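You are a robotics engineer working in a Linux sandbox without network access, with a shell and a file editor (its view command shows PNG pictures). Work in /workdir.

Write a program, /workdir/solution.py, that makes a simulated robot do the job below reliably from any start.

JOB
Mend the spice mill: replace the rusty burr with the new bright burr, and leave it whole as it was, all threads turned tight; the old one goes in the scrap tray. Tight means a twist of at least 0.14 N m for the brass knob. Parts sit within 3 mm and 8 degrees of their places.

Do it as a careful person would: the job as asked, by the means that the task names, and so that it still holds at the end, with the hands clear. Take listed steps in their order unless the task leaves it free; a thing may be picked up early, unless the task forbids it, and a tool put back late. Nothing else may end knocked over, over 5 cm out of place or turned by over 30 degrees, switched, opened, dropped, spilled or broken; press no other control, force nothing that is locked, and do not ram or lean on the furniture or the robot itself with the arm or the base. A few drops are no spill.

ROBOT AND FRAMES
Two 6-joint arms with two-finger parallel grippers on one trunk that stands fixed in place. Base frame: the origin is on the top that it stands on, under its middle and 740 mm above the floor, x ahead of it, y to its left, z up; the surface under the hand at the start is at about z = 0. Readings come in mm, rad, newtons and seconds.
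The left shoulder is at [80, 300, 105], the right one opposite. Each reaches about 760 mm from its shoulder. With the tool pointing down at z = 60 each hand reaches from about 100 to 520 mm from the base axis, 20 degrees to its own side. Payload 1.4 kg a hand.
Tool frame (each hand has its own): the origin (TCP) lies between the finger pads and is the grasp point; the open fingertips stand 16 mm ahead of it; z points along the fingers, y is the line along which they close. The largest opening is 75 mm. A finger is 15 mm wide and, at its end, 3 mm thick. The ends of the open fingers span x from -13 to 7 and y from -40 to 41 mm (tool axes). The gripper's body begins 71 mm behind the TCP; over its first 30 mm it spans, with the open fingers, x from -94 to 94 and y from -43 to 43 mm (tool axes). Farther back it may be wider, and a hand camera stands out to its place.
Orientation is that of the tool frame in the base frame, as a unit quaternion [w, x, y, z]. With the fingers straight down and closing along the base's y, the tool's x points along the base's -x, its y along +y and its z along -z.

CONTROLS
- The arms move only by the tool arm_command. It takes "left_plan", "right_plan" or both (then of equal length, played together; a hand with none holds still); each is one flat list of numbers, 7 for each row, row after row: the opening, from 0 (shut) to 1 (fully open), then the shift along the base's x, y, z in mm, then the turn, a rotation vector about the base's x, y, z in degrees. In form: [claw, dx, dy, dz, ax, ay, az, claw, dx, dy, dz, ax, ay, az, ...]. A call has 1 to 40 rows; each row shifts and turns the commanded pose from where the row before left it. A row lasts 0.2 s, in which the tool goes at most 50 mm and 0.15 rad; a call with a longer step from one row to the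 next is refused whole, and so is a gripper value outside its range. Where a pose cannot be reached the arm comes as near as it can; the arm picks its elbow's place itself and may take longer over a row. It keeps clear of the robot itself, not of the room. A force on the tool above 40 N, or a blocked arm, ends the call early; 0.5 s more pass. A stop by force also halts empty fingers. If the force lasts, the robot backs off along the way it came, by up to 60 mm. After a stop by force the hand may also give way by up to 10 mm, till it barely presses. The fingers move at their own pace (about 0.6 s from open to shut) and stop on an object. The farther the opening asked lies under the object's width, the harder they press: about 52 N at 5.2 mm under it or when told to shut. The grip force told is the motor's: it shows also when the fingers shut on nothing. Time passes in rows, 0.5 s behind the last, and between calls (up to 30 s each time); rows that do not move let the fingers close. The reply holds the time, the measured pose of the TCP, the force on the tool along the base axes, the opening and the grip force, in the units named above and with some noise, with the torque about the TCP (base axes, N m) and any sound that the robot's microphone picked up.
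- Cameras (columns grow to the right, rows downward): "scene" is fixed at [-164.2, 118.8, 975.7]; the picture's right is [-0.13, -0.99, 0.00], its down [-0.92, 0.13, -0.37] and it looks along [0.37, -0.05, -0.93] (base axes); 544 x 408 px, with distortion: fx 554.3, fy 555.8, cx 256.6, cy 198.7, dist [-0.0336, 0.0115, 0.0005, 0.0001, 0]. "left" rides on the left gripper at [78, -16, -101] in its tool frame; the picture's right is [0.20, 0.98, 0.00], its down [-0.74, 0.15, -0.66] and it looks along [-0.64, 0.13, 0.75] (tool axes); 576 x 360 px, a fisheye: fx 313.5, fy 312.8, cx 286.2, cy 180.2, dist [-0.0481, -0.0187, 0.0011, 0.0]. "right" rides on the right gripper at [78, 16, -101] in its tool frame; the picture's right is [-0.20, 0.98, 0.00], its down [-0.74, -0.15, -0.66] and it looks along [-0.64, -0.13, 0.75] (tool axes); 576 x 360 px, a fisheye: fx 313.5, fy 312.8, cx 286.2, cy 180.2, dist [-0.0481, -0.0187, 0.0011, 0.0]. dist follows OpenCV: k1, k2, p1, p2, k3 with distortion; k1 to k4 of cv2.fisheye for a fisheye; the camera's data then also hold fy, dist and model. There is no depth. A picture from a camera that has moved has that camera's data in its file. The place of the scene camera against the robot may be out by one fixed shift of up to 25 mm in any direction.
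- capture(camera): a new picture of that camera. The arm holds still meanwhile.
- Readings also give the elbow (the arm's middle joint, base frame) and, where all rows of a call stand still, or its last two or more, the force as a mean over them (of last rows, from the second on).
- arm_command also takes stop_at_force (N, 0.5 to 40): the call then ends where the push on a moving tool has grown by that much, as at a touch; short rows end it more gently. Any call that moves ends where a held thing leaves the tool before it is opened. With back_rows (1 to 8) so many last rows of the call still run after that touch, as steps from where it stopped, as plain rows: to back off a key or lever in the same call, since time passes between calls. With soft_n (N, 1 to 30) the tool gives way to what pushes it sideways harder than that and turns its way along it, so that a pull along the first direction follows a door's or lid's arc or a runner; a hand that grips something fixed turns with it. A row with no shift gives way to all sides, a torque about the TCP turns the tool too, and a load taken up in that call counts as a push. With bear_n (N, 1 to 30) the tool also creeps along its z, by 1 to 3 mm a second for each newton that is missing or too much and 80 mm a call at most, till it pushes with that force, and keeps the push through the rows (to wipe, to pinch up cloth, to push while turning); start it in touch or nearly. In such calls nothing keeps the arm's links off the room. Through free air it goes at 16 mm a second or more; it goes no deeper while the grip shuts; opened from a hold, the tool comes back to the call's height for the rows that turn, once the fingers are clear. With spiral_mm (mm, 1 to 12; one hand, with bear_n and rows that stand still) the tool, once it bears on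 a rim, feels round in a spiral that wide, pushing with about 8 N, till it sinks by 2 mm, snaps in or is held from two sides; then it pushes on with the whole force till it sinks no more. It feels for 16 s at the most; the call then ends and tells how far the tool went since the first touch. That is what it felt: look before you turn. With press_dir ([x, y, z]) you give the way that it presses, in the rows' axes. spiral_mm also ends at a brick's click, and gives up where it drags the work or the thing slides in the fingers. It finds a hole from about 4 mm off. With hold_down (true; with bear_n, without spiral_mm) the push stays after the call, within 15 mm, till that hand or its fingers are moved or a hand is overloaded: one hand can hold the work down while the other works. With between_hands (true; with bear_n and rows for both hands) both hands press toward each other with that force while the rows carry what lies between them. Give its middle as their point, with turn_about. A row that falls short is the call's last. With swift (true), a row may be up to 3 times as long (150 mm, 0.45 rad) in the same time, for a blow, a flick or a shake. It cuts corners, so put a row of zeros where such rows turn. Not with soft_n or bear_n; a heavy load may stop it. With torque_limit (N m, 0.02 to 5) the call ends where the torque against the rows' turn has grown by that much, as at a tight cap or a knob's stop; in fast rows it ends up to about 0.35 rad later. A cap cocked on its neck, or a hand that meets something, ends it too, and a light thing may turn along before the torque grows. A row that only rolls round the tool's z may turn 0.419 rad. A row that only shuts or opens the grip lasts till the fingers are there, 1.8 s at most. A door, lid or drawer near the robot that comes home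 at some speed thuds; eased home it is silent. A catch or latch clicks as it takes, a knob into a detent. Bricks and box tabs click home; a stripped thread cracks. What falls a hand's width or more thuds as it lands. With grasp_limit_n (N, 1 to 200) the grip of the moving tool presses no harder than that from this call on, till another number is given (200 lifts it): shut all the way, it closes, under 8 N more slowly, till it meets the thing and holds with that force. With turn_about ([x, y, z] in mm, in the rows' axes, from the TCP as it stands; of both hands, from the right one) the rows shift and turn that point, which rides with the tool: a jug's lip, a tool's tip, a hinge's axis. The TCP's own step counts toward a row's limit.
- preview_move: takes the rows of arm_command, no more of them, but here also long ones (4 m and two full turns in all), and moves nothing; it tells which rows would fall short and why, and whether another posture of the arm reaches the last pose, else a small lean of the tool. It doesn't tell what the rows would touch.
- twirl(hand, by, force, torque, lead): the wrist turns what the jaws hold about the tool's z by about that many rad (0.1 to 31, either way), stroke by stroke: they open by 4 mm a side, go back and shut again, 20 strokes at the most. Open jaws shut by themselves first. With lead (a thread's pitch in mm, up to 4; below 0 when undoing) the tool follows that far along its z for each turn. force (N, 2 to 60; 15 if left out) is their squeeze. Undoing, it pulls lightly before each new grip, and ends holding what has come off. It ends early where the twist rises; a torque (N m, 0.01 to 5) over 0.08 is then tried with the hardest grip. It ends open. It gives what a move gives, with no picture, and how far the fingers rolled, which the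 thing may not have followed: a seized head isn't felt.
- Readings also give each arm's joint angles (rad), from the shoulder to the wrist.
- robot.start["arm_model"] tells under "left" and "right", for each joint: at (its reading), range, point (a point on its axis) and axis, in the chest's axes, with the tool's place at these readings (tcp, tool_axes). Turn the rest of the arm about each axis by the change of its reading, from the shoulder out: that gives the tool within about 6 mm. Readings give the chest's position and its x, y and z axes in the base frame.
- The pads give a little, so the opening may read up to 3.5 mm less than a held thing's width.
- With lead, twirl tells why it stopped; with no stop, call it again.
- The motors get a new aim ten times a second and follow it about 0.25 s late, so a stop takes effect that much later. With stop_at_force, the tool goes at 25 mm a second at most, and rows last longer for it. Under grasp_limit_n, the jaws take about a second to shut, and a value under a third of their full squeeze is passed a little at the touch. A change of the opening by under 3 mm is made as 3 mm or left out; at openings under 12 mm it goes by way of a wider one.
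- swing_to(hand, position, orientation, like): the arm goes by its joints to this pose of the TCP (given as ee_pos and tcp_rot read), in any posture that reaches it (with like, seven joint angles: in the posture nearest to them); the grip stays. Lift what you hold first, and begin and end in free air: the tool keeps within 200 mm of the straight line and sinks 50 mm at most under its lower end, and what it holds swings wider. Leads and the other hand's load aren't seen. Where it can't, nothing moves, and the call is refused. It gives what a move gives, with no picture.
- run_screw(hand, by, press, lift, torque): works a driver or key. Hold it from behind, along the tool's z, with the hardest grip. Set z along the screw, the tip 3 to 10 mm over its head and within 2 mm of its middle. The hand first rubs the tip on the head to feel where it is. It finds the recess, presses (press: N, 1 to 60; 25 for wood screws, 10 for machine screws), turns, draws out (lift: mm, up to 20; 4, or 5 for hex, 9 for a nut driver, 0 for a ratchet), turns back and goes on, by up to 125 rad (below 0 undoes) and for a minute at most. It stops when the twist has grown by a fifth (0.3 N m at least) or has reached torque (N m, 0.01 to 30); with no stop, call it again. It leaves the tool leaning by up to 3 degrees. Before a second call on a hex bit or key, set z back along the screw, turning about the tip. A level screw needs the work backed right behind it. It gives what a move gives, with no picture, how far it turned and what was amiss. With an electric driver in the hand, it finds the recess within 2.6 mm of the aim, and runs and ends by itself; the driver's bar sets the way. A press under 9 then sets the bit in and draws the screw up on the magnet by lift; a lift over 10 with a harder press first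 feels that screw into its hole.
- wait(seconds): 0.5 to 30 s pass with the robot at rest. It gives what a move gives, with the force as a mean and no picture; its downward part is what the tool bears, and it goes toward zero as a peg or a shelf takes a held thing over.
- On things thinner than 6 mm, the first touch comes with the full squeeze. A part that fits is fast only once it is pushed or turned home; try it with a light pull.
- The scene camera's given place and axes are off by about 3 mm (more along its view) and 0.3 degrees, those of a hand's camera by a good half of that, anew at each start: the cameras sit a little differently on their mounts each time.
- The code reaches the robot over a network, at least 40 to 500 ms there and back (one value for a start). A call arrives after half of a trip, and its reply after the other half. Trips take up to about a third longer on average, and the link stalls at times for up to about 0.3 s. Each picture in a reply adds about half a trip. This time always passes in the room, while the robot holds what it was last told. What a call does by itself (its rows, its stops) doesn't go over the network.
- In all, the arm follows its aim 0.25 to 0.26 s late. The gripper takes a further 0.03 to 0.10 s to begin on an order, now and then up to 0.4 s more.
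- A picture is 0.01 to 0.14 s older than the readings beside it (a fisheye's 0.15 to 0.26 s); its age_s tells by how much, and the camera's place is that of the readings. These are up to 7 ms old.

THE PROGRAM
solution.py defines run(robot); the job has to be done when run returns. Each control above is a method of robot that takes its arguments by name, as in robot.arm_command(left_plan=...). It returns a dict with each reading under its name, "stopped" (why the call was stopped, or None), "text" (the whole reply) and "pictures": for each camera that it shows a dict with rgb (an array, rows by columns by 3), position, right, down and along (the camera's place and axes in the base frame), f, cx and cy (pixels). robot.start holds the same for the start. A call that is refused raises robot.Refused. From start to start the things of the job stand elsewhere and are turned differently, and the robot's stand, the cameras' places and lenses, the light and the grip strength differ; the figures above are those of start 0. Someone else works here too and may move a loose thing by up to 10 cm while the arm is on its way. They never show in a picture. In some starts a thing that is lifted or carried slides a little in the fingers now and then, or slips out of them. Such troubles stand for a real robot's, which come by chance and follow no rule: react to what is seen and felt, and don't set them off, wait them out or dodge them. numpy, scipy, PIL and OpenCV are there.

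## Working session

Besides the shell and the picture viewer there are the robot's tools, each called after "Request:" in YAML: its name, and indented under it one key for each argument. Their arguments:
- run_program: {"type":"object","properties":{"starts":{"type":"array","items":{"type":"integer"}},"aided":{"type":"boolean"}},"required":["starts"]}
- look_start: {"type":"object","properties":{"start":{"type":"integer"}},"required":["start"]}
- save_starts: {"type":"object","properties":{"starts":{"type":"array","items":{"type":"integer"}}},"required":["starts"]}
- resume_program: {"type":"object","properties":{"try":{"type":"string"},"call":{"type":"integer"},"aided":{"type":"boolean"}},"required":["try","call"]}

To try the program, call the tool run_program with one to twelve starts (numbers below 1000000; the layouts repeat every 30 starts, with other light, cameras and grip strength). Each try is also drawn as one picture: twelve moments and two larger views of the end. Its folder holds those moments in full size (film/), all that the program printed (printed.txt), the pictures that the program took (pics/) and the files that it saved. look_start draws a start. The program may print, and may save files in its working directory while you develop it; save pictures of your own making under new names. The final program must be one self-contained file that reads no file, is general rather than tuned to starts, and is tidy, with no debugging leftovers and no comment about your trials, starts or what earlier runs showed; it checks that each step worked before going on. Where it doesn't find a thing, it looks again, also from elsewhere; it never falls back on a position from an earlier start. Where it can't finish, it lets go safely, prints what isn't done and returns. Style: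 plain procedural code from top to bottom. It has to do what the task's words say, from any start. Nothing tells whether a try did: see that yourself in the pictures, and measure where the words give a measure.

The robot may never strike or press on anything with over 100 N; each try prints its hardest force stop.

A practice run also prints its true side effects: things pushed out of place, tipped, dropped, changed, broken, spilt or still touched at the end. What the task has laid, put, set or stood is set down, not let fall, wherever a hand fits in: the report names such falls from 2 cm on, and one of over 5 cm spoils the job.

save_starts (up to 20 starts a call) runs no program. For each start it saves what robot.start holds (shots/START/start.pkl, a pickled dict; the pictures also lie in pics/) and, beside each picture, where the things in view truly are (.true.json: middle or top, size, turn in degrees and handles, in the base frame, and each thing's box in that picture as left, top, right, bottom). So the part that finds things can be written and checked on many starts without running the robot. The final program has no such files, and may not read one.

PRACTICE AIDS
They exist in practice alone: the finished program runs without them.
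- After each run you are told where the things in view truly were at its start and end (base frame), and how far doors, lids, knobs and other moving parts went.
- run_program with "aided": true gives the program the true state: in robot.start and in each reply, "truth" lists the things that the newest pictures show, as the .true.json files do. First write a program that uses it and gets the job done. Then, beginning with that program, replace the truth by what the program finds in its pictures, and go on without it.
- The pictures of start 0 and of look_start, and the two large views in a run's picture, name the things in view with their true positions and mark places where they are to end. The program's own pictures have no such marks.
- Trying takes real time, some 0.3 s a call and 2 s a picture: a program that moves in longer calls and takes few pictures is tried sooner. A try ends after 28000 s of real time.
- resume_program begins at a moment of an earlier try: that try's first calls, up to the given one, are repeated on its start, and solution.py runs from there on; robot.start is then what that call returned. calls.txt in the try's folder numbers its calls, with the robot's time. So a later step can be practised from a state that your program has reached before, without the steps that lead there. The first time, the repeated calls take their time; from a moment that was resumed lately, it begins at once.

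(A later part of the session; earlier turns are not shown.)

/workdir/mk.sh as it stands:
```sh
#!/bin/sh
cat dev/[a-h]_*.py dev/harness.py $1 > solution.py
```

```bash
cd /workdir; cat dev/f_find.py
```

```text
# ---------------------------------------------------------------- looking, and learning where the hands truly are

AREA = ((-40, 480), (-480, 480))
UNSEEN = block(*AREA, (0, 72))


def look(arm):
    picture = arm.robot.capture(camera=arm.side)["pictures"][arm.side]
    axes = Rotation.from_matrix(np.array([picture["right"], picture["down"], picture["along"]]).T).as_matrix()
    arm.q = inverse(arm, frame(axes, picture["position"]) @ inv(CAMERA_MOUNT[arm.side]), arm.q)[0]
    view = new_view(picture, pose(arm) @ arm.mount, placed(gripper(arm.gap), pose(arm)))
    view.arm, view.q, view.tool = arm, arm.q, pose(arm)
    return view


def renew(view):
    """Brings a picture's place up to date with the calibration."""
    tool = pose(view.arm, view.q)
    view.hidden = placed(view.hidden, tool @ inv(view.tool))
    view.tool, view.camera = tool, tool @ view.arm.mount


def wake(arm):
    """Draws the hand back from where it starts and finds, from the outline of its fingers, how its camera sits."""
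    base = arm.points[0]
    move(arm, tool_pose((base[0] + 190, base[1], 160), 0, 5), give=20)
    for turn in (-40, -10, -70):
        move(arm, tool_pose((base[0] + 170, base[1], 175), turn * np.sign(base[1]), 8), give=20)
        view = look(arm)
        bare = SimpleNamespace(**{**vars(view), "hidden": view.hidden[4:]})
        found = fit(bare, [(gripper(arm.gap)[:4], "black")], view.tool, (2.5, 2.5, 2.5, 0.1, 0.1, 0.1), (14, 10, 7, 4, 2, 2))
        if found.support > 0.5:
            arm.mount = inv(found.T) @ view.camera
            break
    arm.open_view = view
    plan_lookouts(arm)


def plan_lookouts(arm):
    """Lists postures to look from, with their cameras' frames."""
    base, arm.lookouts = arm.points[0], []
    for radius in range(140, 400, 50):
        for height, lean in ((105, 0), (150, 0), (200, 15), (250, 30), (315, 45)):
            q = joints_for(arm, tool_pose((base[0] + radius, base[1], height), 0, lean))
            if q is not None:
                arm.lookouts += [np.r_[swing, q[1:5], roll] for swing in np.radians(range(-30, 121, 10))
                                 for roll in np.radians(range(-110, 111, 22))]
    arm.cameras = np.array([pose(arm, q) @ arm.mount for q in arm.lookouts])


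def prospects(arm, cameras, points, near, far):
    """How well each camera frame would show each point: clear of the fingers, steeply and from close by."""
    offsets = points - cameras[:, None, :3, 3]
    seen, length = offsets @ cameras[:, :3, :3], np.linalg.norm(offsets, axis=2)
    clear = cv2.erode(arm.open_view.free.astype(np.uint8), np.ones((25, 25)), borderValue=0)
    uv = project(arm.open_view, seen)
    shown = lookup(clear, uv) * in_picture(arm.open_view, uv) * (seen[..., 2] > 0.5 * length)
    return shown * ramp(length, far, near) * ramp(-offsets[..., 2] / length, 0.3, 1.0)


def look_at(job, points, near, far, arms=None, weights=1.0, unlike=()):
    """Takes the picture that shows most of points, from another side than the views unlike.

    Gives it together with how well it shows each point.
    """
    points, options = np.reshape(points, (-1, 3)), []
    blocking = [] if job.mill is None else [turned((45, 0), (52, RIM), at=job.mill[:2, 3])]
    for arm in arms or [arm for arm in job.arms if arm.load is None]:
        quality = prospects(arm, arm.cameras, points, near, far)
        effort = np.abs(np.array(arm.lookouts) - arm.q).max(1) + 2 * arm.resting
        liking = 1 - 0.04 * effort - 0.3 * min(job.failures, 1) * job.random.random(len(effort))
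        for view in unlike:
            liking *= 0.3 + 0.7 * ramp(np.linalg.norm(arm.cameras[:, :3, 3] - view.camera[:3, 3], axis=1), 0, 120)
        for k in np.argsort(-(quality * weights).sum(1) * liking)[:200]:
            for piece in blocking:
                quality[k] *= entry(piece, arm.cameras[k, :3, 3], points, 3.0) > 0.97
            options.append(((quality[k] * weights).sum() * liking[k], arm, arm.lookouts[k], quality[k]))
    scene, hand = obstacles(job), open_hand(FULL_GAP)
    for score, arm, q, quality in sorted(options, key=lambda option: -option[0]):
        if score > 0 and clearance(scene, apply(pose(arm, q), hand)) > TRAVEL_MARGIN + 6 and route(job, arm, q):
            travel(job, arm, q)
            if arm.opening < FULL_GAP:
                set_opening(arm, FULL_GAP)
            return look(arm), quality
    raise Trouble("there is no place to look from")


def table_grid(z, step):
    x, y = np.meshgrid(np.arange(*AREA[0], step), np.arange(*AREA[1], step))
    return np.dstack([x, y, np.full(x.shape, z)])


def level_map(view, z, step, known=(), reach=480):
    """The level z over the table as a grid: its points, their pixels, and which of them the picture shows."""
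    points = table_grid(z, step)
    seen = apply(inv(view.camera), points)
    uv, length = project(view, seen), np.linalg.norm(seen, axis=2)
    free = lookup((view.free & ~cover(view, known)).astype(np.float32), uv) > 0.99
    return points, uv, free & in_picture(view, uv) & (seen[..., 2] > 0.4 * length) & (length < reach)


def near_to(points, near, radius=36):
    """Which of points lie over or under the surroundings of near; all do where near is None."""
    return near is None or np.linalg.norm(points[..., :2] - near[:2], axis=-1) < radius


def moved(image, dx, dy):
    return np.roll(image, (-round(dy), -round(dx)), (0, 1))


def peak(score):
    return np.unravel_index(np.argmax(score), score.shape)


def calibrate(job):
    """Fits the joints' offsets and the mill's place to all sightings of the mill."""
    def misfit(x):
        mill = shift(x[0], x[1], RIM) @ spin(x[2])
        offsets = {arm.side: np.radians(x[3 + 6 * k:9 + 6 * k]) for k, arm in enumerate(job.arms)}
        return np.concatenate([x[3:] / 1.5] + [weight @ difference(mill, forward(arm, q + offsets[arm.side])[0] @ seen)
                                               for arm, q, seen, weight in job.sightings])

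    first = np.r_[job.mill[:2, 3], heading(job.mill[:3, 0]), np.degrees(np.concatenate([arm.offsets for arm in job.arms]))]
    x = least_squares(misfit, first, method="lm").x
    mill = shift(x[0], x[1], RIM) @ spin(x[2])
    for thing in mounted(job):
        thing.T = mill @ inv(job.mill) @ thing.T
    job.mill = mill
    for k, arm in enumerate(job.arms):
        arm.offsets = np.radians(x[3 + 6 * k:9 + 6 * k])


def sight_mill(job, view, span=16):
    """Fits the mill into a picture and improves the calibration by it; tells whether it was seen well."""
    arm, knob = view.arm, job.things.knob
    marks = [knob] if knob.mounted and abs(knob.T[2, 3] - KNOB_SEAT) < 0.1 else []
    parts = [(MILL, "red")] + [(placed(KNOB[:1], shift(z=KNOB_SEAT - RIM)), "brass") for _ in marks]
    T = slide(view, parts, job.mill, span)[0]
    others = placed(standing_about(job, marks), T @ inv(job.mill))
    if arm.load:
        others += placed(arm.load.shape, view.tool @ arm.load.in_hand)
    found = fit(view, parts, T, (15, 15, 15, 3, 3, 5), (min(span * 0.6, 16), 8, 6, 4, 2, 2), others)
    if found.support < 0.85:
        sight = view.camera[:3, 3] - found.T[:3, 3]
        starts = [displaced(found.T, np.r_[part * sight, 0, 0, 0]) for part in (-0.04, 0.04)]
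        found = max([found] + [fit(view, parts, T, (15, 15, 15, 3, 3, 5), (4, 2, 2, 2), others) for T in starts],
                    key=lambda one: one.support)
    if found.support < 0.6 or found.count < 120:
        return False
    noise = 4 * np.linalg.inv(found.information) + np.diag(np.r_[[0.8] * 3, np.radians([0.3, 0.3, 0.6])] ** 2)
    seen = inv(view.tool) @ found.T
    job.sightings.append((arm, view.q, seen, np.linalg.inv(np.linalg.cholesky(noise))))
    calibrate(job)
    top, arm.trim = (0, 0, KNOB_SEAT - RIM), np.zeros(3)
    arm.trim = apply(job.mill, top) - apply(pose(arm, view.q) @ seen, top)
    renew(view)
    return True


# ---------------------------------------------------------------- finding things

def crank_sweep(job):
    return turned((85, 100), (85, 146), at=job.mill[:2, 3])


def spot_on_shaft(job, thing, views):
    """The frame of a thing that sits on the mill's shaft, in its seat or a little higher; None if views do not show it there."""
    others = placed_things(job, [thing]) + placed(SHAFT, job.mill)
    parts = [(BURR, None)] if thing.seat == BURR_SEAT else thing.parts
    strengths, rises, best = [edge_strength(view, grow=2) for view in views], np.arange(-3, 14)[:, None] * UP, (0, None)
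    for yaw in range(0, 360 if thing is job.things.crank else 90, 4):
        T = on_mill(job, thing.seat, yaw)
        scores = np.mean([likeness(view, strength, parts, T, rises, others + view.hidden)
                          for view, strength in zip(views, strengths)], axis=0)
        best = max(best, (scores.max(), shift(*rises[np.argmax(scores)]) @ T), key=lambda one: one[0])
    score, T = best
    job.score = score
    if score < convincing(parts):
        return None
    fits = [fit(view, parts, T, (2, 2, 2, 3, 3, 15), (2, 2, 2, 2), others) for view in views]
    return T @ spin(np.median([heading((inv(T) @ found.T)[:3, 0]) for found in fits]))


def look_over_mill(job, views, radius):
    """Adds a picture of the top of the mill, from a new side, to views."""
    top = [apply(on_mill(job, z, yaw), (r, 0, 0)) for z, r in ((RIM, 40), (130, radius)) for yaw in range(0, 360, 45)]
    views.append(look_at(job, top, 110 + radius, 310 + radius, [nearest_arm(job)], unlike=views)[0])
    sight_mill(job, views[-1])


def find_on_shaft(job, thing):
    """Looks from several sides whether a thing sits on the shaft, and notes how; gives the pictures."""
    views, is_crank = [], thing is job.things.crank
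    job.unknown = [crank_sweep(job)] if thing.T is None or job.things.crank.mounted else []
    thing.T, thing.mounted, thing.last_seen = None, False, job.mill[:3, 3]
    while thing.T is None and len(views) < 4:
        look_over_mill(job, views, 80 if is_crank else 25)
        if len(views) > 1:
            thing.T = spot_on_shaft(job, thing, views[-2:])
    thing.mounted, job.unknown = thing.T is not None, []
    return views


def seated(thing):
    return thing.mounted and thing.T[2, 3] < thing.seat + 3.5


def find_mill(job):
    """The mill is where all pictures agree that something red stands; the leaflet's drawings do not agree."""
    cells = table_grid(50, 40).reshape(-1, 3)
    weights, views, votes = np.exp(-((cells[:, 0] - 200) / 150) ** 2 - (cells[:, 1] / 200) ** 2), [], 0
    job.unknown = [block(*AREA, (0, 140))]
    for count in range(8):
        job.mill = None
        view = look_at(job, cells, 500, 800, [job.arms[count // 2 % 2]], weights, views)[0]
        points, uv, shown = level_map(view, 50, 4, reach=700)
        votes += cv2.blur(shown * (lookup(view.cues["red"], uv) - 0.3), (17, 17))
        views.append(view)
        if count >= 3 and votes.max() > 0.8:
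            job.mill = shift(*points[peak(votes)][:2], RIM)
            turns = [job.mill @ spin(yaw) for yaw in range(0, 360, 15)]
            job.mill = max(turns, key=lambda T: sum(slide(view, [(MILL, "red")], T, 30, view.hidden)[1] for view in views))
            if sum(sight_mill(job, view, 36) for view in views) >= 2:
                return views
            job.sightings = []
    raise Trouble("the mill cannot be found")


def study_mill(job):
    """Looks at the mill from close by with both hands, and notes how its parts sit."""
    things, views = job.things, []
    things.knob.T, things.rusty.T = on_mill(job, KNOB_SEAT), on_mill(job, BURR_SEAT)
    things.knob.mounted = things.rusty.mounted = True
    around = [apply(on_mill(job, z, yaw), (r, 0, 0)) for z, r in ((0, 50), (RIM, 52), (140, 75)) for yaw in range(0, 360, 45)]
    job.unknown = [crank_sweep(job)]
    for arm in sorted(job.arms, key=lambda arm: arm.resting):
        for _ in range(3):
            views.append(look_at(job, around, 260, 520, [arm], unlike=views)[0])
            sight_mill(job, views[-1], 30)
    for view in views:
        view.arm.trim = np.zeros(3)
        renew(view)
    T = spot_on_shaft(job, things.crank, views)
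    if T is None:
        raise Trouble("the crank cannot be seen on the mill")
    job.crank_yaw = heading(T[:3, 0])
    things.crank.T, things.crank.mounted, job.unknown = on_mill(job, CRANK_SEAT, job.crank_yaw), True, []
    things.rusty.T = on_mill(job, BURR_SEAT, job.crank_yaw)
    return views


def spot_tray(job, view, near=None):
    """The tray's frame, from its bright rim, or None."""
    known = placed(MILL, job.mill) + TRUNK + [piece for thing in mounted(job) for piece in placed(thing.shape, thing.T)]
    points, uv, shown = level_map(view, 24, 2, known)
    light = lookup(view.light, uv)
    gx, gy = (cv2.Sobel(light, cv2.CV_32F, *order, scale=1 / 8) for order in ((1, 0), (0, 1)))
    grey = ramp(lookup(view.yellow, uv), 0.0, -0.05) * ramp(light, 0.35, 0.2) * ramp(light, -1.0, -0.8)
    grey = 0.6 + 0.4 * ramp(cv2.blur(grey * ramp(lookup(view.red, uv), 0.1, 0.05) * shown, (41, 41)), 0.1, 0.5)
    best, tray = 0.55, None
    for yaw in range(0, 180, 4):
        score = grey * near_to(points, near)
        for quarter in range(4):
            out, half = ((30.5, 20), (23, 28))[quarter % 2]
            ax, ay = spin(yaw + 90 * quarter)[:2, 0]
            across, along = gx * ax + gy * ay, np.abs(gy * ax - gx * ay)
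            edge = cv2.dilate(ramp(across - along, 0.01, 0.07) * shown, np.ones((3, 3)))
            line = np.mean([moved(edge, ax * out - ay * t, ay * out + ax * t) for t in np.linspace(-half, half, 13)], axis=0)
            score = score * (line + 0.1) ** 0.25
        if score.max() > best:
            best, tray = score.max(), shift(*points[peak(score)][:2]) @ spin(yaw)
    return tray


def square_yaw(view, T, others=()):
    """Fits a burr's top into a picture, however its square is turned."""
    tries = [fit(view, [(BURR, None)], T @ spin(yaw), (3, 3, 2, 0.5, 0.5, 12), (4, 2, 2), others) for yaw in range(0, 90, 15)]
    return max(tries, key=lambda found: found.support)


def floor_at(job, point):
    in_tray = job.tray is not None and np.all(np.abs(apply(inv(job.tray), point)[:2]) < (60, 45))
    return TRAY_FLOOR * in_tray


def spot_bore(job, view, near=None):
    """The frame of the bright burr where it stands upright, from the dark bore in its light top; or None."""
    points, uv, shown = level_map(view, 71.5, 1, TRUNK, 420)
    light = lookup(view.light, uv)
    rim = np.min([moved(light, 6.2 * np.cos(a), 6.2 * np.sin(a)) for a in np.arange(12) * np.pi / 6], axis=0)
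    tint = cv2.blur(lookup(np.maximum(view.red, np.abs(view.yellow)), uv), (13, 13))
    score = (np.minimum(rim, 0.3) - cv2.blur(light, (5, 5))) * (tint < 0.2) * (rim > -0.45) * shown * near_to(points, near)
    if score.max() < 0.5:
        return None
    found = square_yaw(view, shift(*points[peak(score)][:2]), placed(MILL, job.mill))
    return found.T if found.support > 0.4 else None


def spot_lying(job, view, thing, near=None):
    """The frame of a thing in whichever attitude of rest suits the picture best; None if none does."""
    known = placed(MILL + SHAFT, job.mill) + TRUNK + placed_things(job, [thing])
    points, uv, shown = level_map(view, 12, 3, known, 380)
    cue = thing.parts[0][1]
    if cue:
        shown &= cv2.dilate(cv2.blur(lookup(view.cues[cue], uv) * shown, (3, 3)), np.ones((17, 17))) > 0.5
    spots = points[shown & near_to(points, near)] * (1, 1, 0)
    tiles = (spots[:, :2] - spots[:, :2].min(0, initial=1000)) // 75 @ (1, 100)
    uncovered, best, lying = ~cover(view, known), convincing(thing.parts), None
    coarse, fine = edge_strength(view, uncovered, 3), edge_strength(view, uncovered)
    job.score = 0; job.scores = []
    for rest in thing.rests:
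        starts = []
        for tile in np.unique(tiles):
            middle = spots[tiles == tile].mean(0)
            shifts = spots[tiles == tile] - middle
            for yaw in range(0, 360, 12):
                T = resting(thing, spin(yaw) @ rest, middle + floor_at(job, middle) * UP)
                scores = likeness(view, coarse, thing.parts, T, shifts)
                starts.append((scores.max(), shift(*shifts[np.argmax(scores)]) @ T))
        job.scores.append(0)
        for _, T in sorted(starts, key=lambda start: -start[0])[:6]:
            T = fit(view, thing.parts, T, (5, 5, 3, 2, 2, 8), (4, 2, 2, 2), known).T
            score = likeness(view, fine, thing.parts, T, others=known + view.hidden)[0]
            job.score = max(job.score, score); job.scores[-1] = max(job.scores[-1], round(score, 2))
            if score > best:
                best, lying = score, T
    return lying


def search(job, name, spot, middle, size, around, views=()):
    """Looks over the table, from around on, till spot finds a frame that a second, closer look bears out.

    middle is the point of the thing, in its own axes, that both looks must agree on.
    """
    cells = table_grid(30, 30).reshape(-1, 3)
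    weights = 1 / (1 + (np.linalg.norm(cells[:, :2] - around[:2], axis=1) / 110) ** 4)
    views, tried = list(views), []
    for _ in range(16 + len(views)):
        if views:
            view = views.pop()
            renew(view)
        else:
            view, quality = look_at(job, cells, 300, 450, weights=weights, unlike=tried[-2:])
            weights = weights * (1 - 0.85 * np.minimum(1.5 * quality, 1))
            tried.append(view)
        first = spot(view, None)
        if first is not None:
            there = apply(first, middle)
            patch = there + [(x, y, z) for x in (-size, 0, size) for y in (-size, 0, size) for z in (0, 30)]
            second = spot(look_at(job, patch, 170 + size, 500, unlike=[view])[0], there)
            if second is not None and np.linalg.norm(apply(second, middle) - there) < size / 2:
                return second
    raise Trouble(f"the {name} cannot be found")


def find_tray(job, views=()):
    around = (job.mill if job.tray is None else job.tray)[:3, 3]
    job.tray = search(job, "scrap tray", lambda view, near: spot_tray(job, view, near), (0, 0, 0), 70, around, views)


def find(job, thing, views=()):
    """Looks for a loose thing and notes where it is."""
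    def spot(view, near):
        standing = spot_bore(job, view, near) if thing is job.things.bright else None
        return spot_lying(job, view, thing, near) if standing is None and thing.last_seen is not None else standing

    if thing.last_seen is not None and np.linalg.norm(thing.last_seen[:2] - job.mill[:2, 3]) < 75:
        around = thing.last_seen
        views = find_on_shaft(job, thing)
        if thing.mounted:
            return
        thing.last_seen = around
    around = job.mill[:3, 3] if thing.last_seen is None else thing.last_seen
    T = search(job, thing.name, spot, thing.middle, 36, around, views)
    thing.T = settled(thing, T, floor_at(job, apply(T, thing.middle)))
```

```bash
cd /workdir; cat dev/h_job.py dev/harness.py
```

```text
# ---------------------------------------------------------------- the knob and its thread

PITCH, STROKE, THREAD_START = 1.25, 100.0, 122.0
KNOB_GRIP = 21.5
KNOB_IN_HAND = inv(tool_pose((0, 0, KNOB_GRIP), 0))
OFFSETS = [(0, 0), (0, 0), (-2, 0), (2, 0), (0, 2.2), (0, -2.2), (-3.8, 0), (3.8, 0)]


def turning(job, in_hand, z, first, last, pitch=0.0):
    """Tool frames that turn a thing about the mill's axis from yaw first to yaw last."""
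    yaws = np.linspace(first, last, int(abs(last - first) / 7.5) + 2)[1:]
    return [on_mill(job, z + pitch * (yaw - first) / 360, yaw) @ inv(in_hand) for yaw in yaws]


def hand_yaw(job, arm):
    ahead = facing(arm, job.mill[:3, 3])
    return ahead + wrap(heading(-pose(arm)[:3, 0]) - ahead)


def aside(G, offset):
    """The tool frame G, shifted level by offset: (ahead, left) as the hand's camera looks."""
    return shift(*apply(spin(heading(np.cross(G[:3, 1], UP))), (*offset, 0))) @ G


def take_aim(job, arm):
    """One picture from above the mill tells both how the load sits in the fingers and where the mill is."""
    view = look(arm)
    in_hand_look(arm, view)
    sight_mill(job, view)


def regrip(job, arm, yaw, force):
    """Turns the open fingers round the knob to yaw and shuts them on it."""
    knob = job.things.knob
    if abs(hand_yaw(job, arm) - yaw) > 20:
        follow(arm, trace(arm, turning(job, KNOB_IN_HAND, knob.T[2, 3], hand_yaw(job, arm), yaw)))
    move(arm, on_mill(job, knob.T[2, 3], yaw) @ inv(KNOB_IN_HAND), within=1.5, stride=10)
    close_on(arm, knob, 30, force)


def reach_knob(job, arm, yaw):
    knob = job.things.knob
    set_opening(arm, 44)
    go(job, arm, on_mill(job, knob.T[2, 3] + 32, yaw) @ inv(KNOB_IN_HAND), give=20)
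    sight_mill(job, look(arm))
    move(arm, on_mill(job, knob.T[2, 3] + 6, yaw) @ inv(KNOB_IN_HAND), stride=10, give=12)
    sight_knob(job, arm)


def sight_knob(job, arm):
    """Corrects the hand's place by a close picture of the knob on the shaft."""
    knob, view = job.things.knob, look(arm)
    found = fit(view, knob.parts, slide(view, knob.parts, knob.T, 16, view.hidden)[0], (3, 3, 3, 1, 1, 1), (8, 6, 4, 2, 2))
    if found.support < 0.55:
        lose(knob)
        raise Trouble("the knob is not seen on the shaft")
    arm.trim = arm.trim + apply(knob.T, (0, 0, 14)) - apply(found.T, (0, 0, 14))


def comes_up(arm):
    """Pulls lightly; tells whether what the fingers hold comes along."""
    start = pose(arm)
    for rise, least in ((3, 3.5), (11, 9)):
        push(arm, [(shift(z=rise) @ start, 2.5 * UP, 4)])
        if pose(arm)[2, 3] - start[2, 3] < least:
            relax(arm)
            return False
    return True


def unscrew_knob(job):
    knob, arm = job.things.knob, nearest_arm(job)
    ahead = facing(arm, job.mill[:3, 3])
    if knob.mounted:
        reach_knob(job, arm, ahead - STROKE)
        for _ in range(20):
            regrip(job, arm, ahead - STROKE, 200)
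            z = knob.T[2, 3]
            push(arm, [(T, 1.0 * UP, 1) for T in turning(job, KNOB_IN_HAND, z, ahead - STROKE, ahead + STROKE, PITCH)])
            knob.T = on_mill(job, min(z + PITCH * STROKE / 180, THREAD_START))
            if comes_up(arm):
                knob.T, knob.mounted = pose(arm) @ KNOB_IN_HAND, False
                take_hold(arm, knob, knob.grips[0][0])
                break
            set_opening(arm, 44)
        else:
            raise Trouble("the knob does not come off")
    if holder(job, knob):
        park(job, holder(job, knob))


def start_thread(job, arm):
    """Sets the held knob on the shaft and turns it till the thread holds it."""
    knob, ahead = arm.load, facing(arm, job.mill[:3, 3])
    first, last = ahead + STROKE, ahead - STROKE
    for offset in OFFSETS:
        go(job, arm, on_mill(job, 145, first) @ inv(KNOB_IN_HAND), give=20)
        take_aim(job, arm)
        if knob.in_hand[2, 2] > -0.99:
            break
        level = frame(KNOB_IN_HAND[:3, :3], knob.in_hand[:3, 3])
        above = on_mill(job, SHAFT_TIP + 5, first) @ inv(level)
        beside = aside(above, offset) @ inv(above)
        move(arm, beside @ above, within=0.8)
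        touch = shift(z=-5.5) @ beside @ above
        push(arm, [(touch, -3 * UP, 5), (touch, -3 * UP, 2)])
        push(arm, [(beside @ T, -3 * UP, 1) for T in turning(job, level, foot(arm)[2, 3], first, last, PITCH)])
        relax(arm)
        if not comes_up(arm):
            knob.T, knob.mounted, arm.load = on_mill(job, THREAD_START - 0.7), True, None
            set_opening(arm, 44)
            return sight_knob(job, arm)
        follow(arm, trace(arm, turning(job, level, SHAFT_TIP + 12, last, first), give=20))
    park(job, arm)
    raise Trouble("the knob does not catch its thread")


def tighten(job, arm):
    """Turns the knob on in small steps; tells whether the twist has grown to well above what is asked."""
    regrip(job, arm, facing(arm, job.mill[:3, 3]) + 60, 200)
    twists = []
    while len(twists) < 24 and not (len(twists) > 2 and min(twists[-2:]) > 0.42):
        send(arm, [[0, 0, 0, 0, 0, 0, -1.25]] * 2 + still(arm, 2))
        twists.append(arm.twist)
    set_opening(arm, 44)
    return len(twists) < 24 or max(twists) > 0.5


def fit_knob(job):
    knob, arm = job.things.knob, nearest_arm(job)
    ahead = facing(arm, job.mill[:3, 3])
    if knob.mounted and knob.T[2, 3] > THREAD_START - 2:
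        unscrew_knob(job)
    if knob.mounted:
        reach_knob(job, arm, ahead + STROKE)
    else:
        fetch(job, knob, (0,), lambda *_: True, [arm])
        lift(arm, 25)
        start_thread(job, arm)
    for _ in range(24):
        regrip(job, arm, ahead + STROKE, 10)
        z = knob.T[2, 3]
        frames = turning(job, KNOB_IN_HAND, z, ahead + STROKE, ahead - STROKE, PITCH)
        stopped = push(arm, [(T, 0 * UP, 1) for T in frames], torque_limit=0.15)
        relax(arm)
        set_opening(arm, 44)
        knob.T = on_mill(job, max(z - PITCH * (ahead + STROKE - hand_yaw(job, arm)) / 360, KNOB_SEAT))
        if (stopped and z < KNOB_SEAT + 3 or z <= KNOB_SEAT) and tighten(job, arm):
            knob.T, job.tight = on_mill(job, KNOB_SEAT), True
            return move(arm, backed(pose(arm)), stride=12, give=40)
    raise Trouble("the knob does not get tight")


# ---------------------------------------------------------------- crank and burrs

def by_the_eye(job, yaw):
    """The test for a grasp by which the crank, pointing along yaw, can be moved along the shaft."""
    return lambda arm, in_hand: (np.linalg.norm(in_hand[:3, 3]) < 30
                                 and can_lift(job, arm, in_hand, yaw, CRANK_SEAT, SHAFT_TIP + 16))


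def take_off_crank(job):
    crank = job.things.crank
    if crank.mounted:
        find_on_shaft(job, crank)
        if not crank.mounted:
            raise Trouble("the crank is not seen on the mill")
        arm = fetch(job, crank, (0, 10, 20, 30), by_the_eye(job, heading(crank.T[:3, 0])))
        lift(arm, max(SHAFT_TIP + 14 - foot(arm)[2, 3], 25))
        park(job, arm)


def scrapped(job):
    rusty = job.things.rusty
    return rusty.T is not None and floor_at(job, apply(rusty.T, rusty.middle)) > 0


def scrap_rusty_burr(job):
    rusty = job.things.rusty

    def place(arm, in_hand):
        spots = [(abs(x) / 20, apply(job.tray, (x, 0, TRAY_FLOOR))) for x in (0, -18, 18)]
        return place_for(job, arm, rusty, in_hand, spots, [tilt(rest) for rest in rusty.rests])

    def serves(arm, in_hand):
        free = not rusty.mounted or can_lift(job, arm, in_hand, heading(rusty.T[:3, 0]), BURR_SEAT, SHAFT_TIP + 18)
        return free and place(arm, in_hand) is not None

    if scrapped(job):
        return
    find_tray(job)
    arm = fetch(job, rusty, (20, 15, 25, 30, 35) if upright(rusty) else (0, 15, 30), serves, lying=True)
    lift(arm, SHAFT_TIP + 16 - foot(arm)[2, 3] if rusty.mounted else 25)
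    T = place(arm, rusty.in_hand)
    if T is None:
        raise Trouble("the hand cannot get to the tray")
    set_down(job, arm, T)
    if not scrapped(job):
        raise Trouble("the rusty burr is not seen in the tray")


def thread_burr(job, arm, yaw):
    """Brings the held burr over the tip of the shaft; gives the tool's frame for the burr's seat."""
    burr = arm.load
    for offset in OFFSETS:
        hover = on_mill(job, SHAFT_TIP + 20, yaw) @ inv(burr.in_hand) @ shift(24, 0, -10)
        if offset is OFFSETS[0]:
            go(job, arm, hover, give=15)
        else:
            move(arm, hover, give=15)
        take_aim(job, arm)
        tip = aside(on_mill(job, SHAFT_TIP, yaw) @ inv(burr.in_hand), offset)
        move(arm, shift(z=14) @ tip, within=3)
        move(arm, shift(z=6) @ tip, within=0.7)
        push(arm, [(shift(z=-4) @ tip, -1 * UP, 5), (shift(z=-7) @ tip, -2 * UP, 3)])
        if foot(arm)[2, 3] < SHAFT_TIP - 6:
            burr.mounted = True
            return shift(z=BURR_SEAT - SHAFT_TIP) @ tip
        move(arm, shift(z=12) @ tip)
    raise Trouble("the bright burr does not go onto the shaft")


def seat_burr(arm, G):
    """Slides the burr down the shaft to the tool's frame G, and stirs it where it catches on the way."""
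    push(arm, [(shift(z=14) @ G, -1 * UP, int(abs(pose(arm)[2, 3] - G[2, 3]) / 7) + 1), (G, -1 * UP, 7)])
    for radius in (2, 4, 6):
        height = pose(arm)[2, 3] - G[2, 3]
        if height > 4:
            circle = [shift(radius * np.cos(a), radius * np.sin(a), height - 2) @ G for a in np.arange(14) * np.pi / 6]
            push(arm, [(T, -1.5 * UP, 1) for T in circle] + [(G, -1 * UP, 5)])
    push(arm, [(G, -3 * UP, 3)])
    relax(arm)


def fit_burr(job):
    burr = job.things.bright

    def yaws(arm, in_hand):
        return [yaw for yaw in job.crank_yaw + np.arange(0, 360, 90) if can_lift(job, arm, in_hand, yaw, BURR_SEAT, SHAFT_TIP + 20)]

    if seated(burr):
        return
    arm = fetch(job, burr, (18, 12, 24, 30, 36), lambda arm, in_hand: yaws(arm, in_hand) and in_hand[2, 2] < -0.7)
    if burr.mounted:
        G = on_mill(job, BURR_SEAT, heading(burr.T[:3, 0])) @ inv(burr.in_hand)
    else:
        lift(arm, 25)
        yaw = min(yaws(arm, burr.in_hand) or [job.crank_yaw],
                  key=lambda yaw: awkwardness(arm, on_mill(job, 0, yaw) @ inv(burr.in_hand)))
        G = thread_burr(job, arm, yaw)
    seat_burr(arm, G)
    let_go(arm)
    find_on_shaft(job, burr)
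    if not seated(burr):
        raise Trouble("the bright burr is not seen in its seat")


def fit_crank(job):
    """Dips one corner of the crank's eye beside the burr's square, draws it against the square and levels it."""
    crank, burr = job.things.crank, job.things.bright
    if seated(crank):
        return
    take_off_crank(job)
    square_at = job.crank_yaw + wrap(heading(burr.T[:3, 0]) - job.crank_yaw, 90)
    arm = fetch(job, crank, (0, 10, 20, 30), by_the_eye(job, square_at))
    lift(arm, 25)
    sx, sy = np.where(apply(inv(on_mill(job, 0, square_at)), arm.points[0])[:2] > 0, 1, -1)

    def at(z, yaw, out=0.0, dip=0.0):
        return on_mill(job, z, yaw) @ frame(rot(np.radians([-sy * dip, sx * dip, 0])), (sx * out, sy * out, 0)) @ inv(crank.in_hand)

    for yaw in square_at + np.array([0, 0, 3, -3, 6, -6]):
        go(job, arm, at(SHAFT_TIP + 22, yaw), give=15)
        take_aim(job, arm)
        move(arm, at(SHAFT_TIP + 7, yaw, 0.5, 8), within=1.2, give=12)
        push(arm, [(at(119, yaw, 0.5, 8), -1 * UP, 5)])
        if foot(arm)[2, 3] < SHAFT_TIP - 3:
            inward = spin(yaw)[:3, :3] @ unit(np.array([-sx, -sy, 0]))
            push(arm, [(at(118, yaw, 3.5, 8), -1.5 * inward, 4), (at(113.5, yaw, 3.5, 8), -1.5 * inward - 3 * UP, 4),
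                       (at(113.5, yaw, 2.5, 8), -4 * UP, 2), (at(112, yaw, -1.2, 8), 5 * inward - 4 * UP, 8),
                       (at(107, yaw, -1, 4), 3 * inward - 5 * UP, 6), (at(CRANK_SEAT, yaw), -6 * UP, 6)])
            if foot(arm)[2, 3] < CRANK_SEAT + 4:
                break
        push(arm, [(at(SHAFT_TIP + 10, yaw), 0 * UP, 6)])
    else:
        park(job, arm)
        find_on_shaft(job, burr)
        raise Trouble("the crank does not go onto the burr's square")
    z, crank.mounted = foot(arm)[2, 3], True
    push(arm, [(T, -3 * UP, 2) for T in turning(job, crank.in_hand, z, yaw, job.crank_yaw)])
    relax(arm)
    let_go(arm)
    find_on_shaft(job, crank)
    if not seated(crank):
        raise Trouble("the crank is not seen in its seat")


def turn_crank(job, turn):
    """Takes the handle between the open fingers and leads the crank round by turn degrees."""
    crank, arm = job.things.crank, nearest_arm(job)
    first = heading(crank.T[:3, 0])
    forks = [inv(tool_pose((70, 0, 36), yaw)) for yaw in (0, 180)]
    fork = min(forks, key=lambda in_hand: awkwardness(arm, on_mill(job, 0, first + turn / 2) @ inv(in_hand)))
    set_opening(arm, 45)
    go(job, arm, backed(crank.T @ inv(fork)), give=25)
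    move(arm, crank.T @ inv(fork), within=2.5, stride=10, give=15)
    set_opening(arm, 25)
    push(arm, [(T, 0 * UP, 2) for T in turning(job, fork, CRANK_SEAT, first, first + turn)])
    set_opening(arm, 45)
    move(arm, backed(pose(arm)), stride=12, give=30)


# ---------------------------------------------------------------- the job

def new_job(robot):
    return SimpleNamespace(robot=robot, arms=[new_arm(robot, side) for side in ("left", "right")], things=new_things(),
                           mill=None, tray=None, crank_yaw=None, tight=False, sightings=[], unknown=[],
                           failures=0, random=np.random.default_rng(0))


def wake_up(job):
    for arm in job.arms:
        wake(arm)


def survey(job):
    views = find_mill(job) + study_mill(job)
    find_tray(job, views)
    find(job, job.things.bright, views)


def inspect_mill(job):
    """Checks that crank and knob sit as they did, and turns the crank back if it has been turned."""
    crank, knob = job.things.crank, job.things.knob
    for _ in range(6):
        views = find_on_shaft(job, crank)
        T = spot_on_shaft(job, knob, views[-2:])
        if not crank.mounted or T is None:
            raise Trouble("crank and knob are not seen on the mill")
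        if T[2, 3] > KNOB_SEAT + 3.5:
            knob.T, job.tight = T, False
            return [unscrew_knob, fit_crank, fit_knob, inspect_mill]
        turn = wrap(job.crank_yaw - heading(crank.T[:3, 0]))
        if abs(turn) < 5:
            return []
        turn_crank(job, np.clip(turn, -60, 60))
    raise Trouble("the crank does not point as it did")


def inspect_tray(job):
    find_tray(job)
    lose(job.things.rusty)
    find(job, job.things.rusty)
    return [] if scrapped(job) else [scrap_rusty_burr, inspect_tray]


def put_in_order(job):
    """After a mishap: no hand presses or holds anything."""
    for arm in job.arms:
        if not arm.resting:
            relax(arm)
            if arm.load is None:
                set_opening(arm, np.clip(arm.gap, 50, FULL_GAP))
            else:
                if arm.load.mounted:
                    lift(arm, SHAFT_TIP + 16 - foot(arm)[2, 3])
                park(job, arm)


def attempt(job, step):
    """Does a step, trying again after mishaps; gives the steps that it calls for next, or None if it cannot be done."""
    for job.failures in range(8):
        try:
            if job.failures:
                put_in_order(job)
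            if step not in (wake_up, survey, withdraw):
                for thing in lost(job):
                    find(job, thing)
            return step(job) or []
        except (Trouble, job.robot.Refused) as trouble:
            print(f"{step.__name__}: {trouble}")
    return None


def withdraw(job):
    for arm in job.arms:
        if arm.load:
            park(job, arm)
        if not arm.resting:
            rest(job, arm)


def run(robot):
    job = new_job(robot)
    steps = [wake_up, survey, unscrew_knob, take_off_crank, scrap_rusty_burr, fit_burr, fit_crank, fit_knob,
             inspect_mill, inspect_tray]
    for _ in range(20):
        more = attempt(job, steps[0]) if steps else None
        if more is None:
            break
        steps = more + steps[1:]
    attempt(job, withdraw)
    print("Not done: " + ", ".join(step.__name__ for step in steps) if steps else "The mill is mended.")


# ---- development harness
import pickle, time, traceback
np.set_printoptions(suppress=True, linewidth=200, precision=2)
LOG=[]; DBG=open('dbg.txt','w'); VIEWS=[]; STATE={}; TAP=None; JOB=None
def dbg(*a): print(*a,file=DBG); DBG.flush()
class Tap:
    def __init__(s,robot): s._r=robot; s.start=robot.start; s.Refused=robot.Refused; s.n=0; s.truth={}; s.t=0; s._t(robot.start)
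    def _t(s,r):
        s.t=r.get('time_s',s.t)
        for t in r.get('truth') or []:
            if 'centre' in t: s.truth[t['name']]=t
    def __getattr__(s,name):
        f=getattr(s._r,name)
        def g(**kw):
            r=f(**kw); s.n+=1; s._t(r); LOG.append((name,kw,{k:v for k,v in r.items() if k!='pictures'}))
            if r.get('stopped'): dbg(f'   #{s.n} STOP',r['stopped'][:110])
            return r
        return g
def ang(T):
    a=Rotation.from_matrix(T[:3,:3]@np.diag([-1.,1,-1])).as_euler('ZYX',degrees=True); return np.round([a[0],-a[1],a[2]],1)
def fmt(x):
    if isinstance(x,np.ndarray) and x.shape==(4,4): return f"<{x[0,3]:.1f} {x[1,3]:.1f} {x[2,3]:.1f} y{heading(x[:3,0]):.1f} t{tilt(x):.1f}>"
    if isinstance(x,SimpleNamespace):
        if hasattr(x,'support'): return f"fit{fmt(x.T)} s{x.support:.2f} n{x.count}"
        if hasattr(x,'lens'): return f"view{getattr(x,'n','')}"
        if hasattr(x,'cost'): return f"{x.arm.side} c{x.cost:.1f} {x.G[:3,3].round().astype(int)} {ang(x.G)[:2]}"
        return getattr(x,'name',None) or getattr(x,'side','')
    if isinstance(x,(float,np.floating)): return f"{x:.2f}"
    if isinstance(x,(tuple,list)): return '('+' '.join(fmt(i) for i in x[:4])+')'
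    if isinstance(x,np.ndarray): return str(x) if x.size<7 else ''
    return getattr(x,'__name__',str(x))
def truth(name):
    t=[v for k,v in TAP.truth.items() if name.split()[0] in k and name.split()[-1] in k]
    return f"TRUE {t[0]['centre']} y{t[0]['yaw']} t{t[0]['tilt']}" if t else ''
DEPTH=[0]
def traced(name,enter=False):
    f=globals().get(name)
    if f is None: return
    def g(*a,**k):
        head=f"{name}({' '.join(fmt(x) for x in a if fmt(x))[:70]})"
        if enter: dbg(' '*DEPTH[0]+f"#{TAP.n} t{TAP.t:.0f} > {head}")
        DEPTH[0]+=1
        try: r=f(*a,**k)
        except Trouble as e: dbg(' '*DEPTH[0]+f"#{TAP.n} {name} TROUBLE {e}"); raise
        finally: DEPTH[0]-=1
        th=[x for x in a if isinstance(x,SimpleNamespace) and hasattr(x,'grips')]
        if (not enter or r is not None) and not (name=='sight_mill' and r) and not (name in('spot_tray','spot_bore') and r is None): dbg(' '*DEPTH[0]+f"#{TAP.n} {head if not enter else '< '+name} = {fmt(r)}",truth(th[0].name) if th else '')
        if name in('spot_lying','spot_on_shaft'): DBG.seek(DBG.tell()-1); dbg(f' score {JOB.score:.2f}',np.array(JOB.scores) if name=='spot_lying' else '')
        if name in('seat_burr','thread_burr'): dbg('   foot',fmt(foot(a[-2] if name=='thread_burr' else a[0])),truth('bright'))
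        return r
    g.__name__=name; globals()[name]=g
_look=look
def look(arm):
    v=_look(arm); v.n=len(VIEWS)
    VIEWS.append(dict(tag=f'#{TAP.n}',side=arm.side,pic=v.lens,tool=v.tool,q=v.q,mount=arm.mount,gap=arm.gap,truth=dict(TAP.truth),state=snapshot())); return v
def snapshot():
    if JOB is None: return None
    return dict(arms=[{k:(v.name if k=='load' and v else v) for k,v in vars(a).items() if k not in('robot','reply','open_view','lookouts','cameras')} for a in JOB.arms],
        things={n:{k:v for k,v in vars(t).items() if k in('T','mounted','last_seen','in_hand','width','grip')} for n,t in vars(JOB.things).items()},
        job={k:v for k,v in vars(JOB).items() if k not in('robot','arms','things','sightings','random')},sightings=[(s[0].side,*s[1:]) for s in JOB.sightings])
def restore(robot,run,call=None,view=None):
    V=pickle.load(open(f'/workdir/runs/{run}/views.pkl','rb')); st=V[view]['state'] if call is None else pickle.load(open(f'/workdir/runs/{run}/state.pkl','rb'))[call]
    start=pickle.load(open(f'/workdir/runs/{run}/log.pkl','rb'))[0]
    job=new_job(SimpleNamespace(start=start)); vars(job).update(st['job'])
    for n,t in st['things'].items():
        th=getattr(job.things,n); vars(th).update(t); th.grip=th.grip or th.grips[0][0]
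    job.robot=robot
    for a,d in zip(job.arms,st['arms']):
        vars(a).update(d); a.robot=robot; a.load=next((t for t in vars(job.things).values() if t.name==d['load']),None)
        w=[v for v in V if v['side']==a.side][0]; a.open_view=new_view(w['pic'],w['tool']@w['mount'],placed(gripper(w['gap']),w['tool']))
        if call is not None: plan_lookouts(a); take_reading(a,robot.start)
    job.sightings=[(job.arms[s[0]=='right'],*s[1:]) for s in st['sightings']]
    return job
def checkpoint(tag): STATE[TAP.n]=snapshot(); dbg(f'== {tag} at call {TAP.n}')
_new_job=new_job
def new_job(robot):
    global JOB; JOB=_new_job(robot); return JOB
for _n in 'find_tray find take set_down start_thread tighten rearrange put_in_order turn_crank thread_burr seat_burr'.split(): traced(_n,True)
for _n in 'sight_mill spot_tray spot_bore spot_lying spot_on_shaft spot_in_mill choose_grasp relocate in_hand_look lower'.split(): traced(_n)
_print=print
def print(*a,**k):
    _print(*a,**k)
    if not k and TAP: dbg('!!',*a)
_attempt=globals().get('attempt')
def attempt(job,step,*a): checkpoint(step.__name__); return _attempt(job,step,*a)
_run=globals().get('run')
def run(robot):
    global TAP; TAP=Tap(robot)
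    try: (globals().get('main') or _run)(TAP)
    except Exception: dbg(traceback.format_exc()); print(traceback.format_exc()[-200:])
    finally:
        dbg('END',TAP.n,TAP.t,'cpu',time.process_time())
        pickle.dump((robot.start,LOG),open('log.pkl','wb')); pickle.dump(VIEWS,open('views.pkl','wb')); pickle.dump(STATE,open('state.pkl','wb'))
def overlay(view,items,sc=1.5):
    im=cv2.resize((255*(view.rgb[:,:,::-1]/255)**.7).astype(np.uint8),None,fx=sc,fy=sc,interpolation=cv2.INTER_CUBIC)
    for shape,T in items:
        for p in outline(view,shape,T,view.hidden,3).uv: cv2.circle(im,tuple(((p+.5)*sc).astype(int)),1,(0,255,0),-1)
    return im
```

```bash
cd /workdir; ./mk.sh; python3 -c "import ast;ast.parse(open('solution.py').read())"; cat tmp/core.py tmp/ed.py tmp/tl.py tmp/slips.py; df -h /workdir | tail -1
```

```text
import glob, pickle, os, sys
_src=''.join(open(f).read() for f in sorted(glob.glob('/workdir/dev/[a-h]_*.py')))+open('/workdir/dev/harness.py').read().replace("open('dbg.txt','w')","open('/dev/null','w')").replace("for _n in '","for _n in [] and '").replace("look=look","look=look")
exec(_src)
def fake(start): return SimpleNamespace(start=start)
def load_view(run,k):
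    """(job, view) as they were when view k was taken"""
    V=pickle.load(open(f'/workdir/runs/{run}/views.pkl','rb')); v=V[k]
    job=restore(None,run,view=k); arm=job.arms[v['side']=='right']
    view=new_view(v['pic'],v['tool']@v['mount'],placed(gripper(v['gap']),v['tool'])); view.arm,view.q,view.tool,view.truth=arm,v['q'],v['tool'],v['truth']
    return job,view
def calls(run): return pickle.load(open(f'/workdir/runs/{run}/log.pkl','rb'))[1]
def montage(ims,cols,name='/workdir/tmp/m.png'):
    ims=list(ims)
    while len(ims)%cols: ims.append(np.zeros_like(ims[0]))
    cv2.imwrite(name,np.vstack([np.hstack(ims[i:i+cols]) for i in range(0,len(ims),cols)]))
def fresh(run,k):
    job,view=load_view(run,k); job.failures=0; job.random=np.random.default_rng(0); return job,view
def views_of(run): return pickle.load(open(f'/workdir/runs/{run}/views.pkl','rb'))
def true_of(view,name):
    t=[x for n,x in view.truth.items() if name.split()[0] in n]; return t[0] if t else None
def sub(f,a,b,cnt=1):
    f='/workdir/dev/'+f; s=open(f).read(); assert a in s,(f,a); open(f,'w').write(s.replace(a,b,cnt))
def cut(f,a,b,new):
    f='/workdir/dev/'+f; s=open(f).read(); i=s.index(a); j=s.index(b,i) if b else len(s); open(f,'w').write(s[:i]+new+s[j:])
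A,B,C,D,E,F,G,H='a_geom.py b_arm.py c_shapes.py d_vision.py e_plan.py f_find.py g_hand.py h_job.py'.split()
# tl.py run first last name... : truth over calls
import pickle,sys,numpy as np
from scipy.spatial.transform import Rotation as R
st,L=pickle.load(open(f'/workdir/runs/{sys.argv[1]}/log.pkl','rb'))
for i,(n,kw,r) in enumerate(L):
    if int(sys.argv[2])<=i+1<=int(sys.argv[3]):
        side='left' if 'left_plan' in kw or kw.get('camera')=='left' else 'right'
        s=f"{i+1} {n[:3]} {side[0]}"
        if side+'_ee_pos' in r:
            w,x,y,z=r[side+'_tcp_rot']; a=R.from_matrix(R.from_quat([x,y,z,w]).as_matrix()@np.diag([-1.,1,-1])).as_euler('ZYX',degrees=True)
            s+=f" t{r['time_s']:.0f} {np.round(r[side+'_ee_pos']).astype(int)} y{a[0]:.0f} l{-a[1]:.0f} g{r[side+'_finger_gap']:.1f} tz{r[side+'_wrist_torque'][2]:.2f}"
        for t in r.get('truth') or []:
            if any(k in t['name'] for k in sys.argv[4:]) and 'centre' in t: s+=f" | {t['name'].split()[-1 if 'burr' not in t['name'] else 0]} {[round(c) for c in t['centre']]} y{t['yaw']:.0f} t{t['tilt']}"
        print(s)
import pickle,sys,glob,numpy as np
for run in sys.argv[1:] or sorted(glob.glob('runs/*')):
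    try: st,L=pickle.load(open(f'{run}/log.pkl','rb'))
    except Exception: continue
    if not L or len(L[0])!=3: continue
    for i,(n,kw,r) in enumerate(L):
        if 'left the tool' in (r.get('text') or ''):
            side='left' if 'left_plan' in kw else 'right'
            prev=next((L[j][2] for j in range(i-1,-1,-1) if side+'_ee_pos' in L[j][2]),st)
            def tr(r): return {t['name']:(t['centre'],t['yaw'],t['tilt']) for t in r.get('truth') or [] if 'centre' in t}
            a={};b={}
            for j in range(max(0,i-6),i): a.update(tr(L[j][2]))
            for j in range(i,min(len(L),i+8)): b.update(tr(L[j][2]))
            ch=[(k,a[k],b[k]) for k in a if k in b and np.abs(np.subtract(a[k][0],b[k][0])).max()>3]
            print(run[5:],i+1,side,np.round(prev[side+'_ee_pos']),'>',np.round(r[side+'_ee_pos']),(r['stopped'] or '')[:18],'/',len(kw[side+'_plan'])//7,ch)
/dev/vda        252G  4.8G   77G   6% /
```

Request:
run_program:
  starts: [0,1,7,10]
  aided: true

```text
start 0: the program ran to its end; ended at 582 s after 245 calls; force stops 0; side effects: none; picture: runs/027_start0/film.png
truly, at the start (base frame, mm): bright burr middle [243.0, 201.0, 36.0], turned -22.0 degrees; mill crank middle [135.0, 45.0, 123.0], turned -90.0 degrees; brass knob middle [135.0, 80.0, 124.0], turned -90.0 degrees; rusty burr middle [135.0, 80.0, 78.0], turned -90.0 degrees; scrap tray top [158.0, -58.0, 4.0], turned 78.0 degrees; mill leaflet middle [435.0, 152.0, 133.0], turned -86.0 degrees; scrap tray middle [158.0, -58.0, 13.0], turned 78.0 degrees
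truly, at the end (base frame, mm): bright burr middle [243.0, 201.0, 36.0], turned -22.0 degrees; mill crank middle [250.0, 98.0, 21.0], turned -79.0 degrees; rusty burr middle [160.0, -45.0, 40.0], turned -58.0 degrees; scrap tray top [158.0, -58.0, 4.0], turned 78.0 degrees; scrap tray middle [158.0, -58.0, 13.0], turned 78.0 degrees; mill leaflet middle [435.0, 152.0, 133.0], turned -86.0 degrees
fit_burr: a place is out of the left arm's reach
fit_burr: a place is out of the left arm's reach
fit_burr: a place is out of the left arm's reach
fit_burr: a place is out of the left arm's reach
fit_burr: a place is out of the left arm's reach
fit_burr: a place is out of the left arm's reach
fit_burr: a place is out of the left arm's reach
fit_burr: a place is out of the left arm's reach
withdraw: a place is out of the left arm's reach
withdraw: a place is out of the left arm's reach
withdraw: a place is out of the left arm's reach
withdraw: a place is out of the left arm's reach
withdraw: a place is out of the left arm's reach
withdraw: a place is out of the left arm's reach
withdraw: a place is out of the left arm's reach
withdraw: a place is out of the left arm's reach
Not done: fit_burr, fit_crank, fit_knob, inspect_mill, inspect_tray

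start 1: the program ran to its end; ended at 1008 s after 356 calls; force stops 0; side effects: none; picture: runs/027_start1/film.png
truly, at the start (base frame, mm): bright burr middle [262.0, 189.0, 36.0], turned 48.0 degrees; mill crank middle [235.0, -105.0, 123.0], turned -90.0 degrees; brass knob middle [235.0, -70.0, 124.0], turned -90.0 degrees; rusty burr middle [235.0, -70.0, 78.0], turned -90.0 degrees; scrap tray top [324.0, -160.0, 4.0], turned -90.0 degrees; scrap tray middle [324.0, -160.0, 13.0], turned -90.0 degrees; mill leaflet middle [530.0, -54.0, 133.0], turned -86.0 degrees
truly, at the end (base frame, mm): bright burr middle [235.0, -70.0, 78.0], turned 2.0 degrees; mill crank middle [237.0, -105.0, 123.0], turned -88.0 degrees; brass knob middle [235.0, -70.0, 124.0], turned -56.0 degrees; rusty burr middle [322.0, -163.0, 40.0], turned -155.0 degrees; scrap tray top [324.0, -160.0, 4.0], turned -90.0 degrees; scrap tray middle [324.0, -160.0, 13.0], turned -90.0 degrees
fit_burr: the bright burr slipped out of the fingers
The mill is mended.

start 7: the program ran to its end; ended at 1185 s after 408 calls; force stops 0; side effects: none; picture: runs/027_start7/film.png
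truly, at the start (base frame, mm): bright burr middle [161.0, 112.0, 36.0], turned 42.0 degrees; mill crank middle [185.0, -55.0, 123.0], turned -90.0 degrees; brass knob middle [185.0, -20.0, 124.0], turned -90.0 degrees; rusty burr middle [185.0, -20.0, 78.0], turned -90.0 degrees; scrap tray middle [177.0, -144.0, 13.0], turned -177.0 degrees; mill leaflet middle [471.0, 41.0, 133.0], turned -84.0 degrees
truly, at the end (base frame, mm): bright burr middle [185.0, -20.0, 78.0], turned 92.0 degrees; mill crank middle [186.0, -55.0, 123.0], turned -88.0 degrees; brass knob middle [185.0, -20.0, 124.0], turned -84.0 degrees; rusty burr middle [174.0, -148.0, 40.0], turned -39.0 degrees; scrap tray top [177.0, -144.0, 4.0], turned -177.0 degrees; scrap tray middle [177.0, -144.0, 13.0], turned -177.0 degrees; mill leaflet middle [471.0, 41.0, 133.0], turned -84.0 degrees
fit_crank: the crank cannot be taken up
The mill is mended.

start 10: the program ran to its end; ended at 472 s after 179 calls; force stops 0; side effects: sm crank is still touched; picture: runs/027_start10/film.png
truly, at the start (base frame, mm): bright burr middle [245.0, 328.0, 36.0], turned -45.0 degrees; mill crank middle [185.0, 95.0, 123.0], turned -90.0 degrees; brass knob middle [185.0, 130.0, 124.0], turned -90.0 degrees; rusty burr middle [185.0, 130.0, 78.0], turned -90.0 degrees; scrap tray top [190.0, -70.0, 4.0], turned -90.0 degrees; mill leaflet middle [515.0, 3.0, 133.0], turned -104.0 degrees; scrap tray middle [190.0, -70.0, 13.0], turned -90.0 degrees
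truly, at the end (base frame, mm): bright burr middle [245.0, 328.0, 36.0], turned -45.0 degrees; mill crank middle [184.0, 95.0, 160.0], turned -90.0 degrees; brass knob middle [181.0, 396.0, 10.0], turned -120.0 degrees; rusty burr middle [185.0, 130.0, 78.0], turned -90.0 degrees; scrap tray top [190.0, -70.0, 4.0], turned -90.0 degrees; scrap tray middle [190.0, -70.0, 13.0], turned -90.0 degrees; mill leaflet middle [515.0, 3.0, 133.0], turned -104.0 degrees; grooved post middle [210.0, -780.0, 76.0], turned -90.0 degrees; grooved post middle [270.0, -780.0, 76.0], turned -90.0 degrees
take_off_crank: there is no free place for the crank
take_off_crank: there is no free place for the crank
take_off_crank: there is no free place for the crank
take_off_crank: there is no free place for the crank
take_off_crank: there is no free place for the crank
take_off_crank: there is no free place for the crank
take_off_crank: there is no free place for the crank
take_off_crank: there is no free place for the crank
withdraw: there is no free place for the crank
withdraw: there is no free place for the crank
withdraw: there is no free place for the crank
withdraw: there is no free place for the crank
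withdraw: there is no free place for the crank
withdraw: there is no free place for the crank
withdraw: there is no free place for the crank
withdraw: there is no free place for the crank
Not done: take_off_crank, scrap_rusty_burr, fit_burr, fit_crank, fit_knob, inspect_mill, inspect_tray
```

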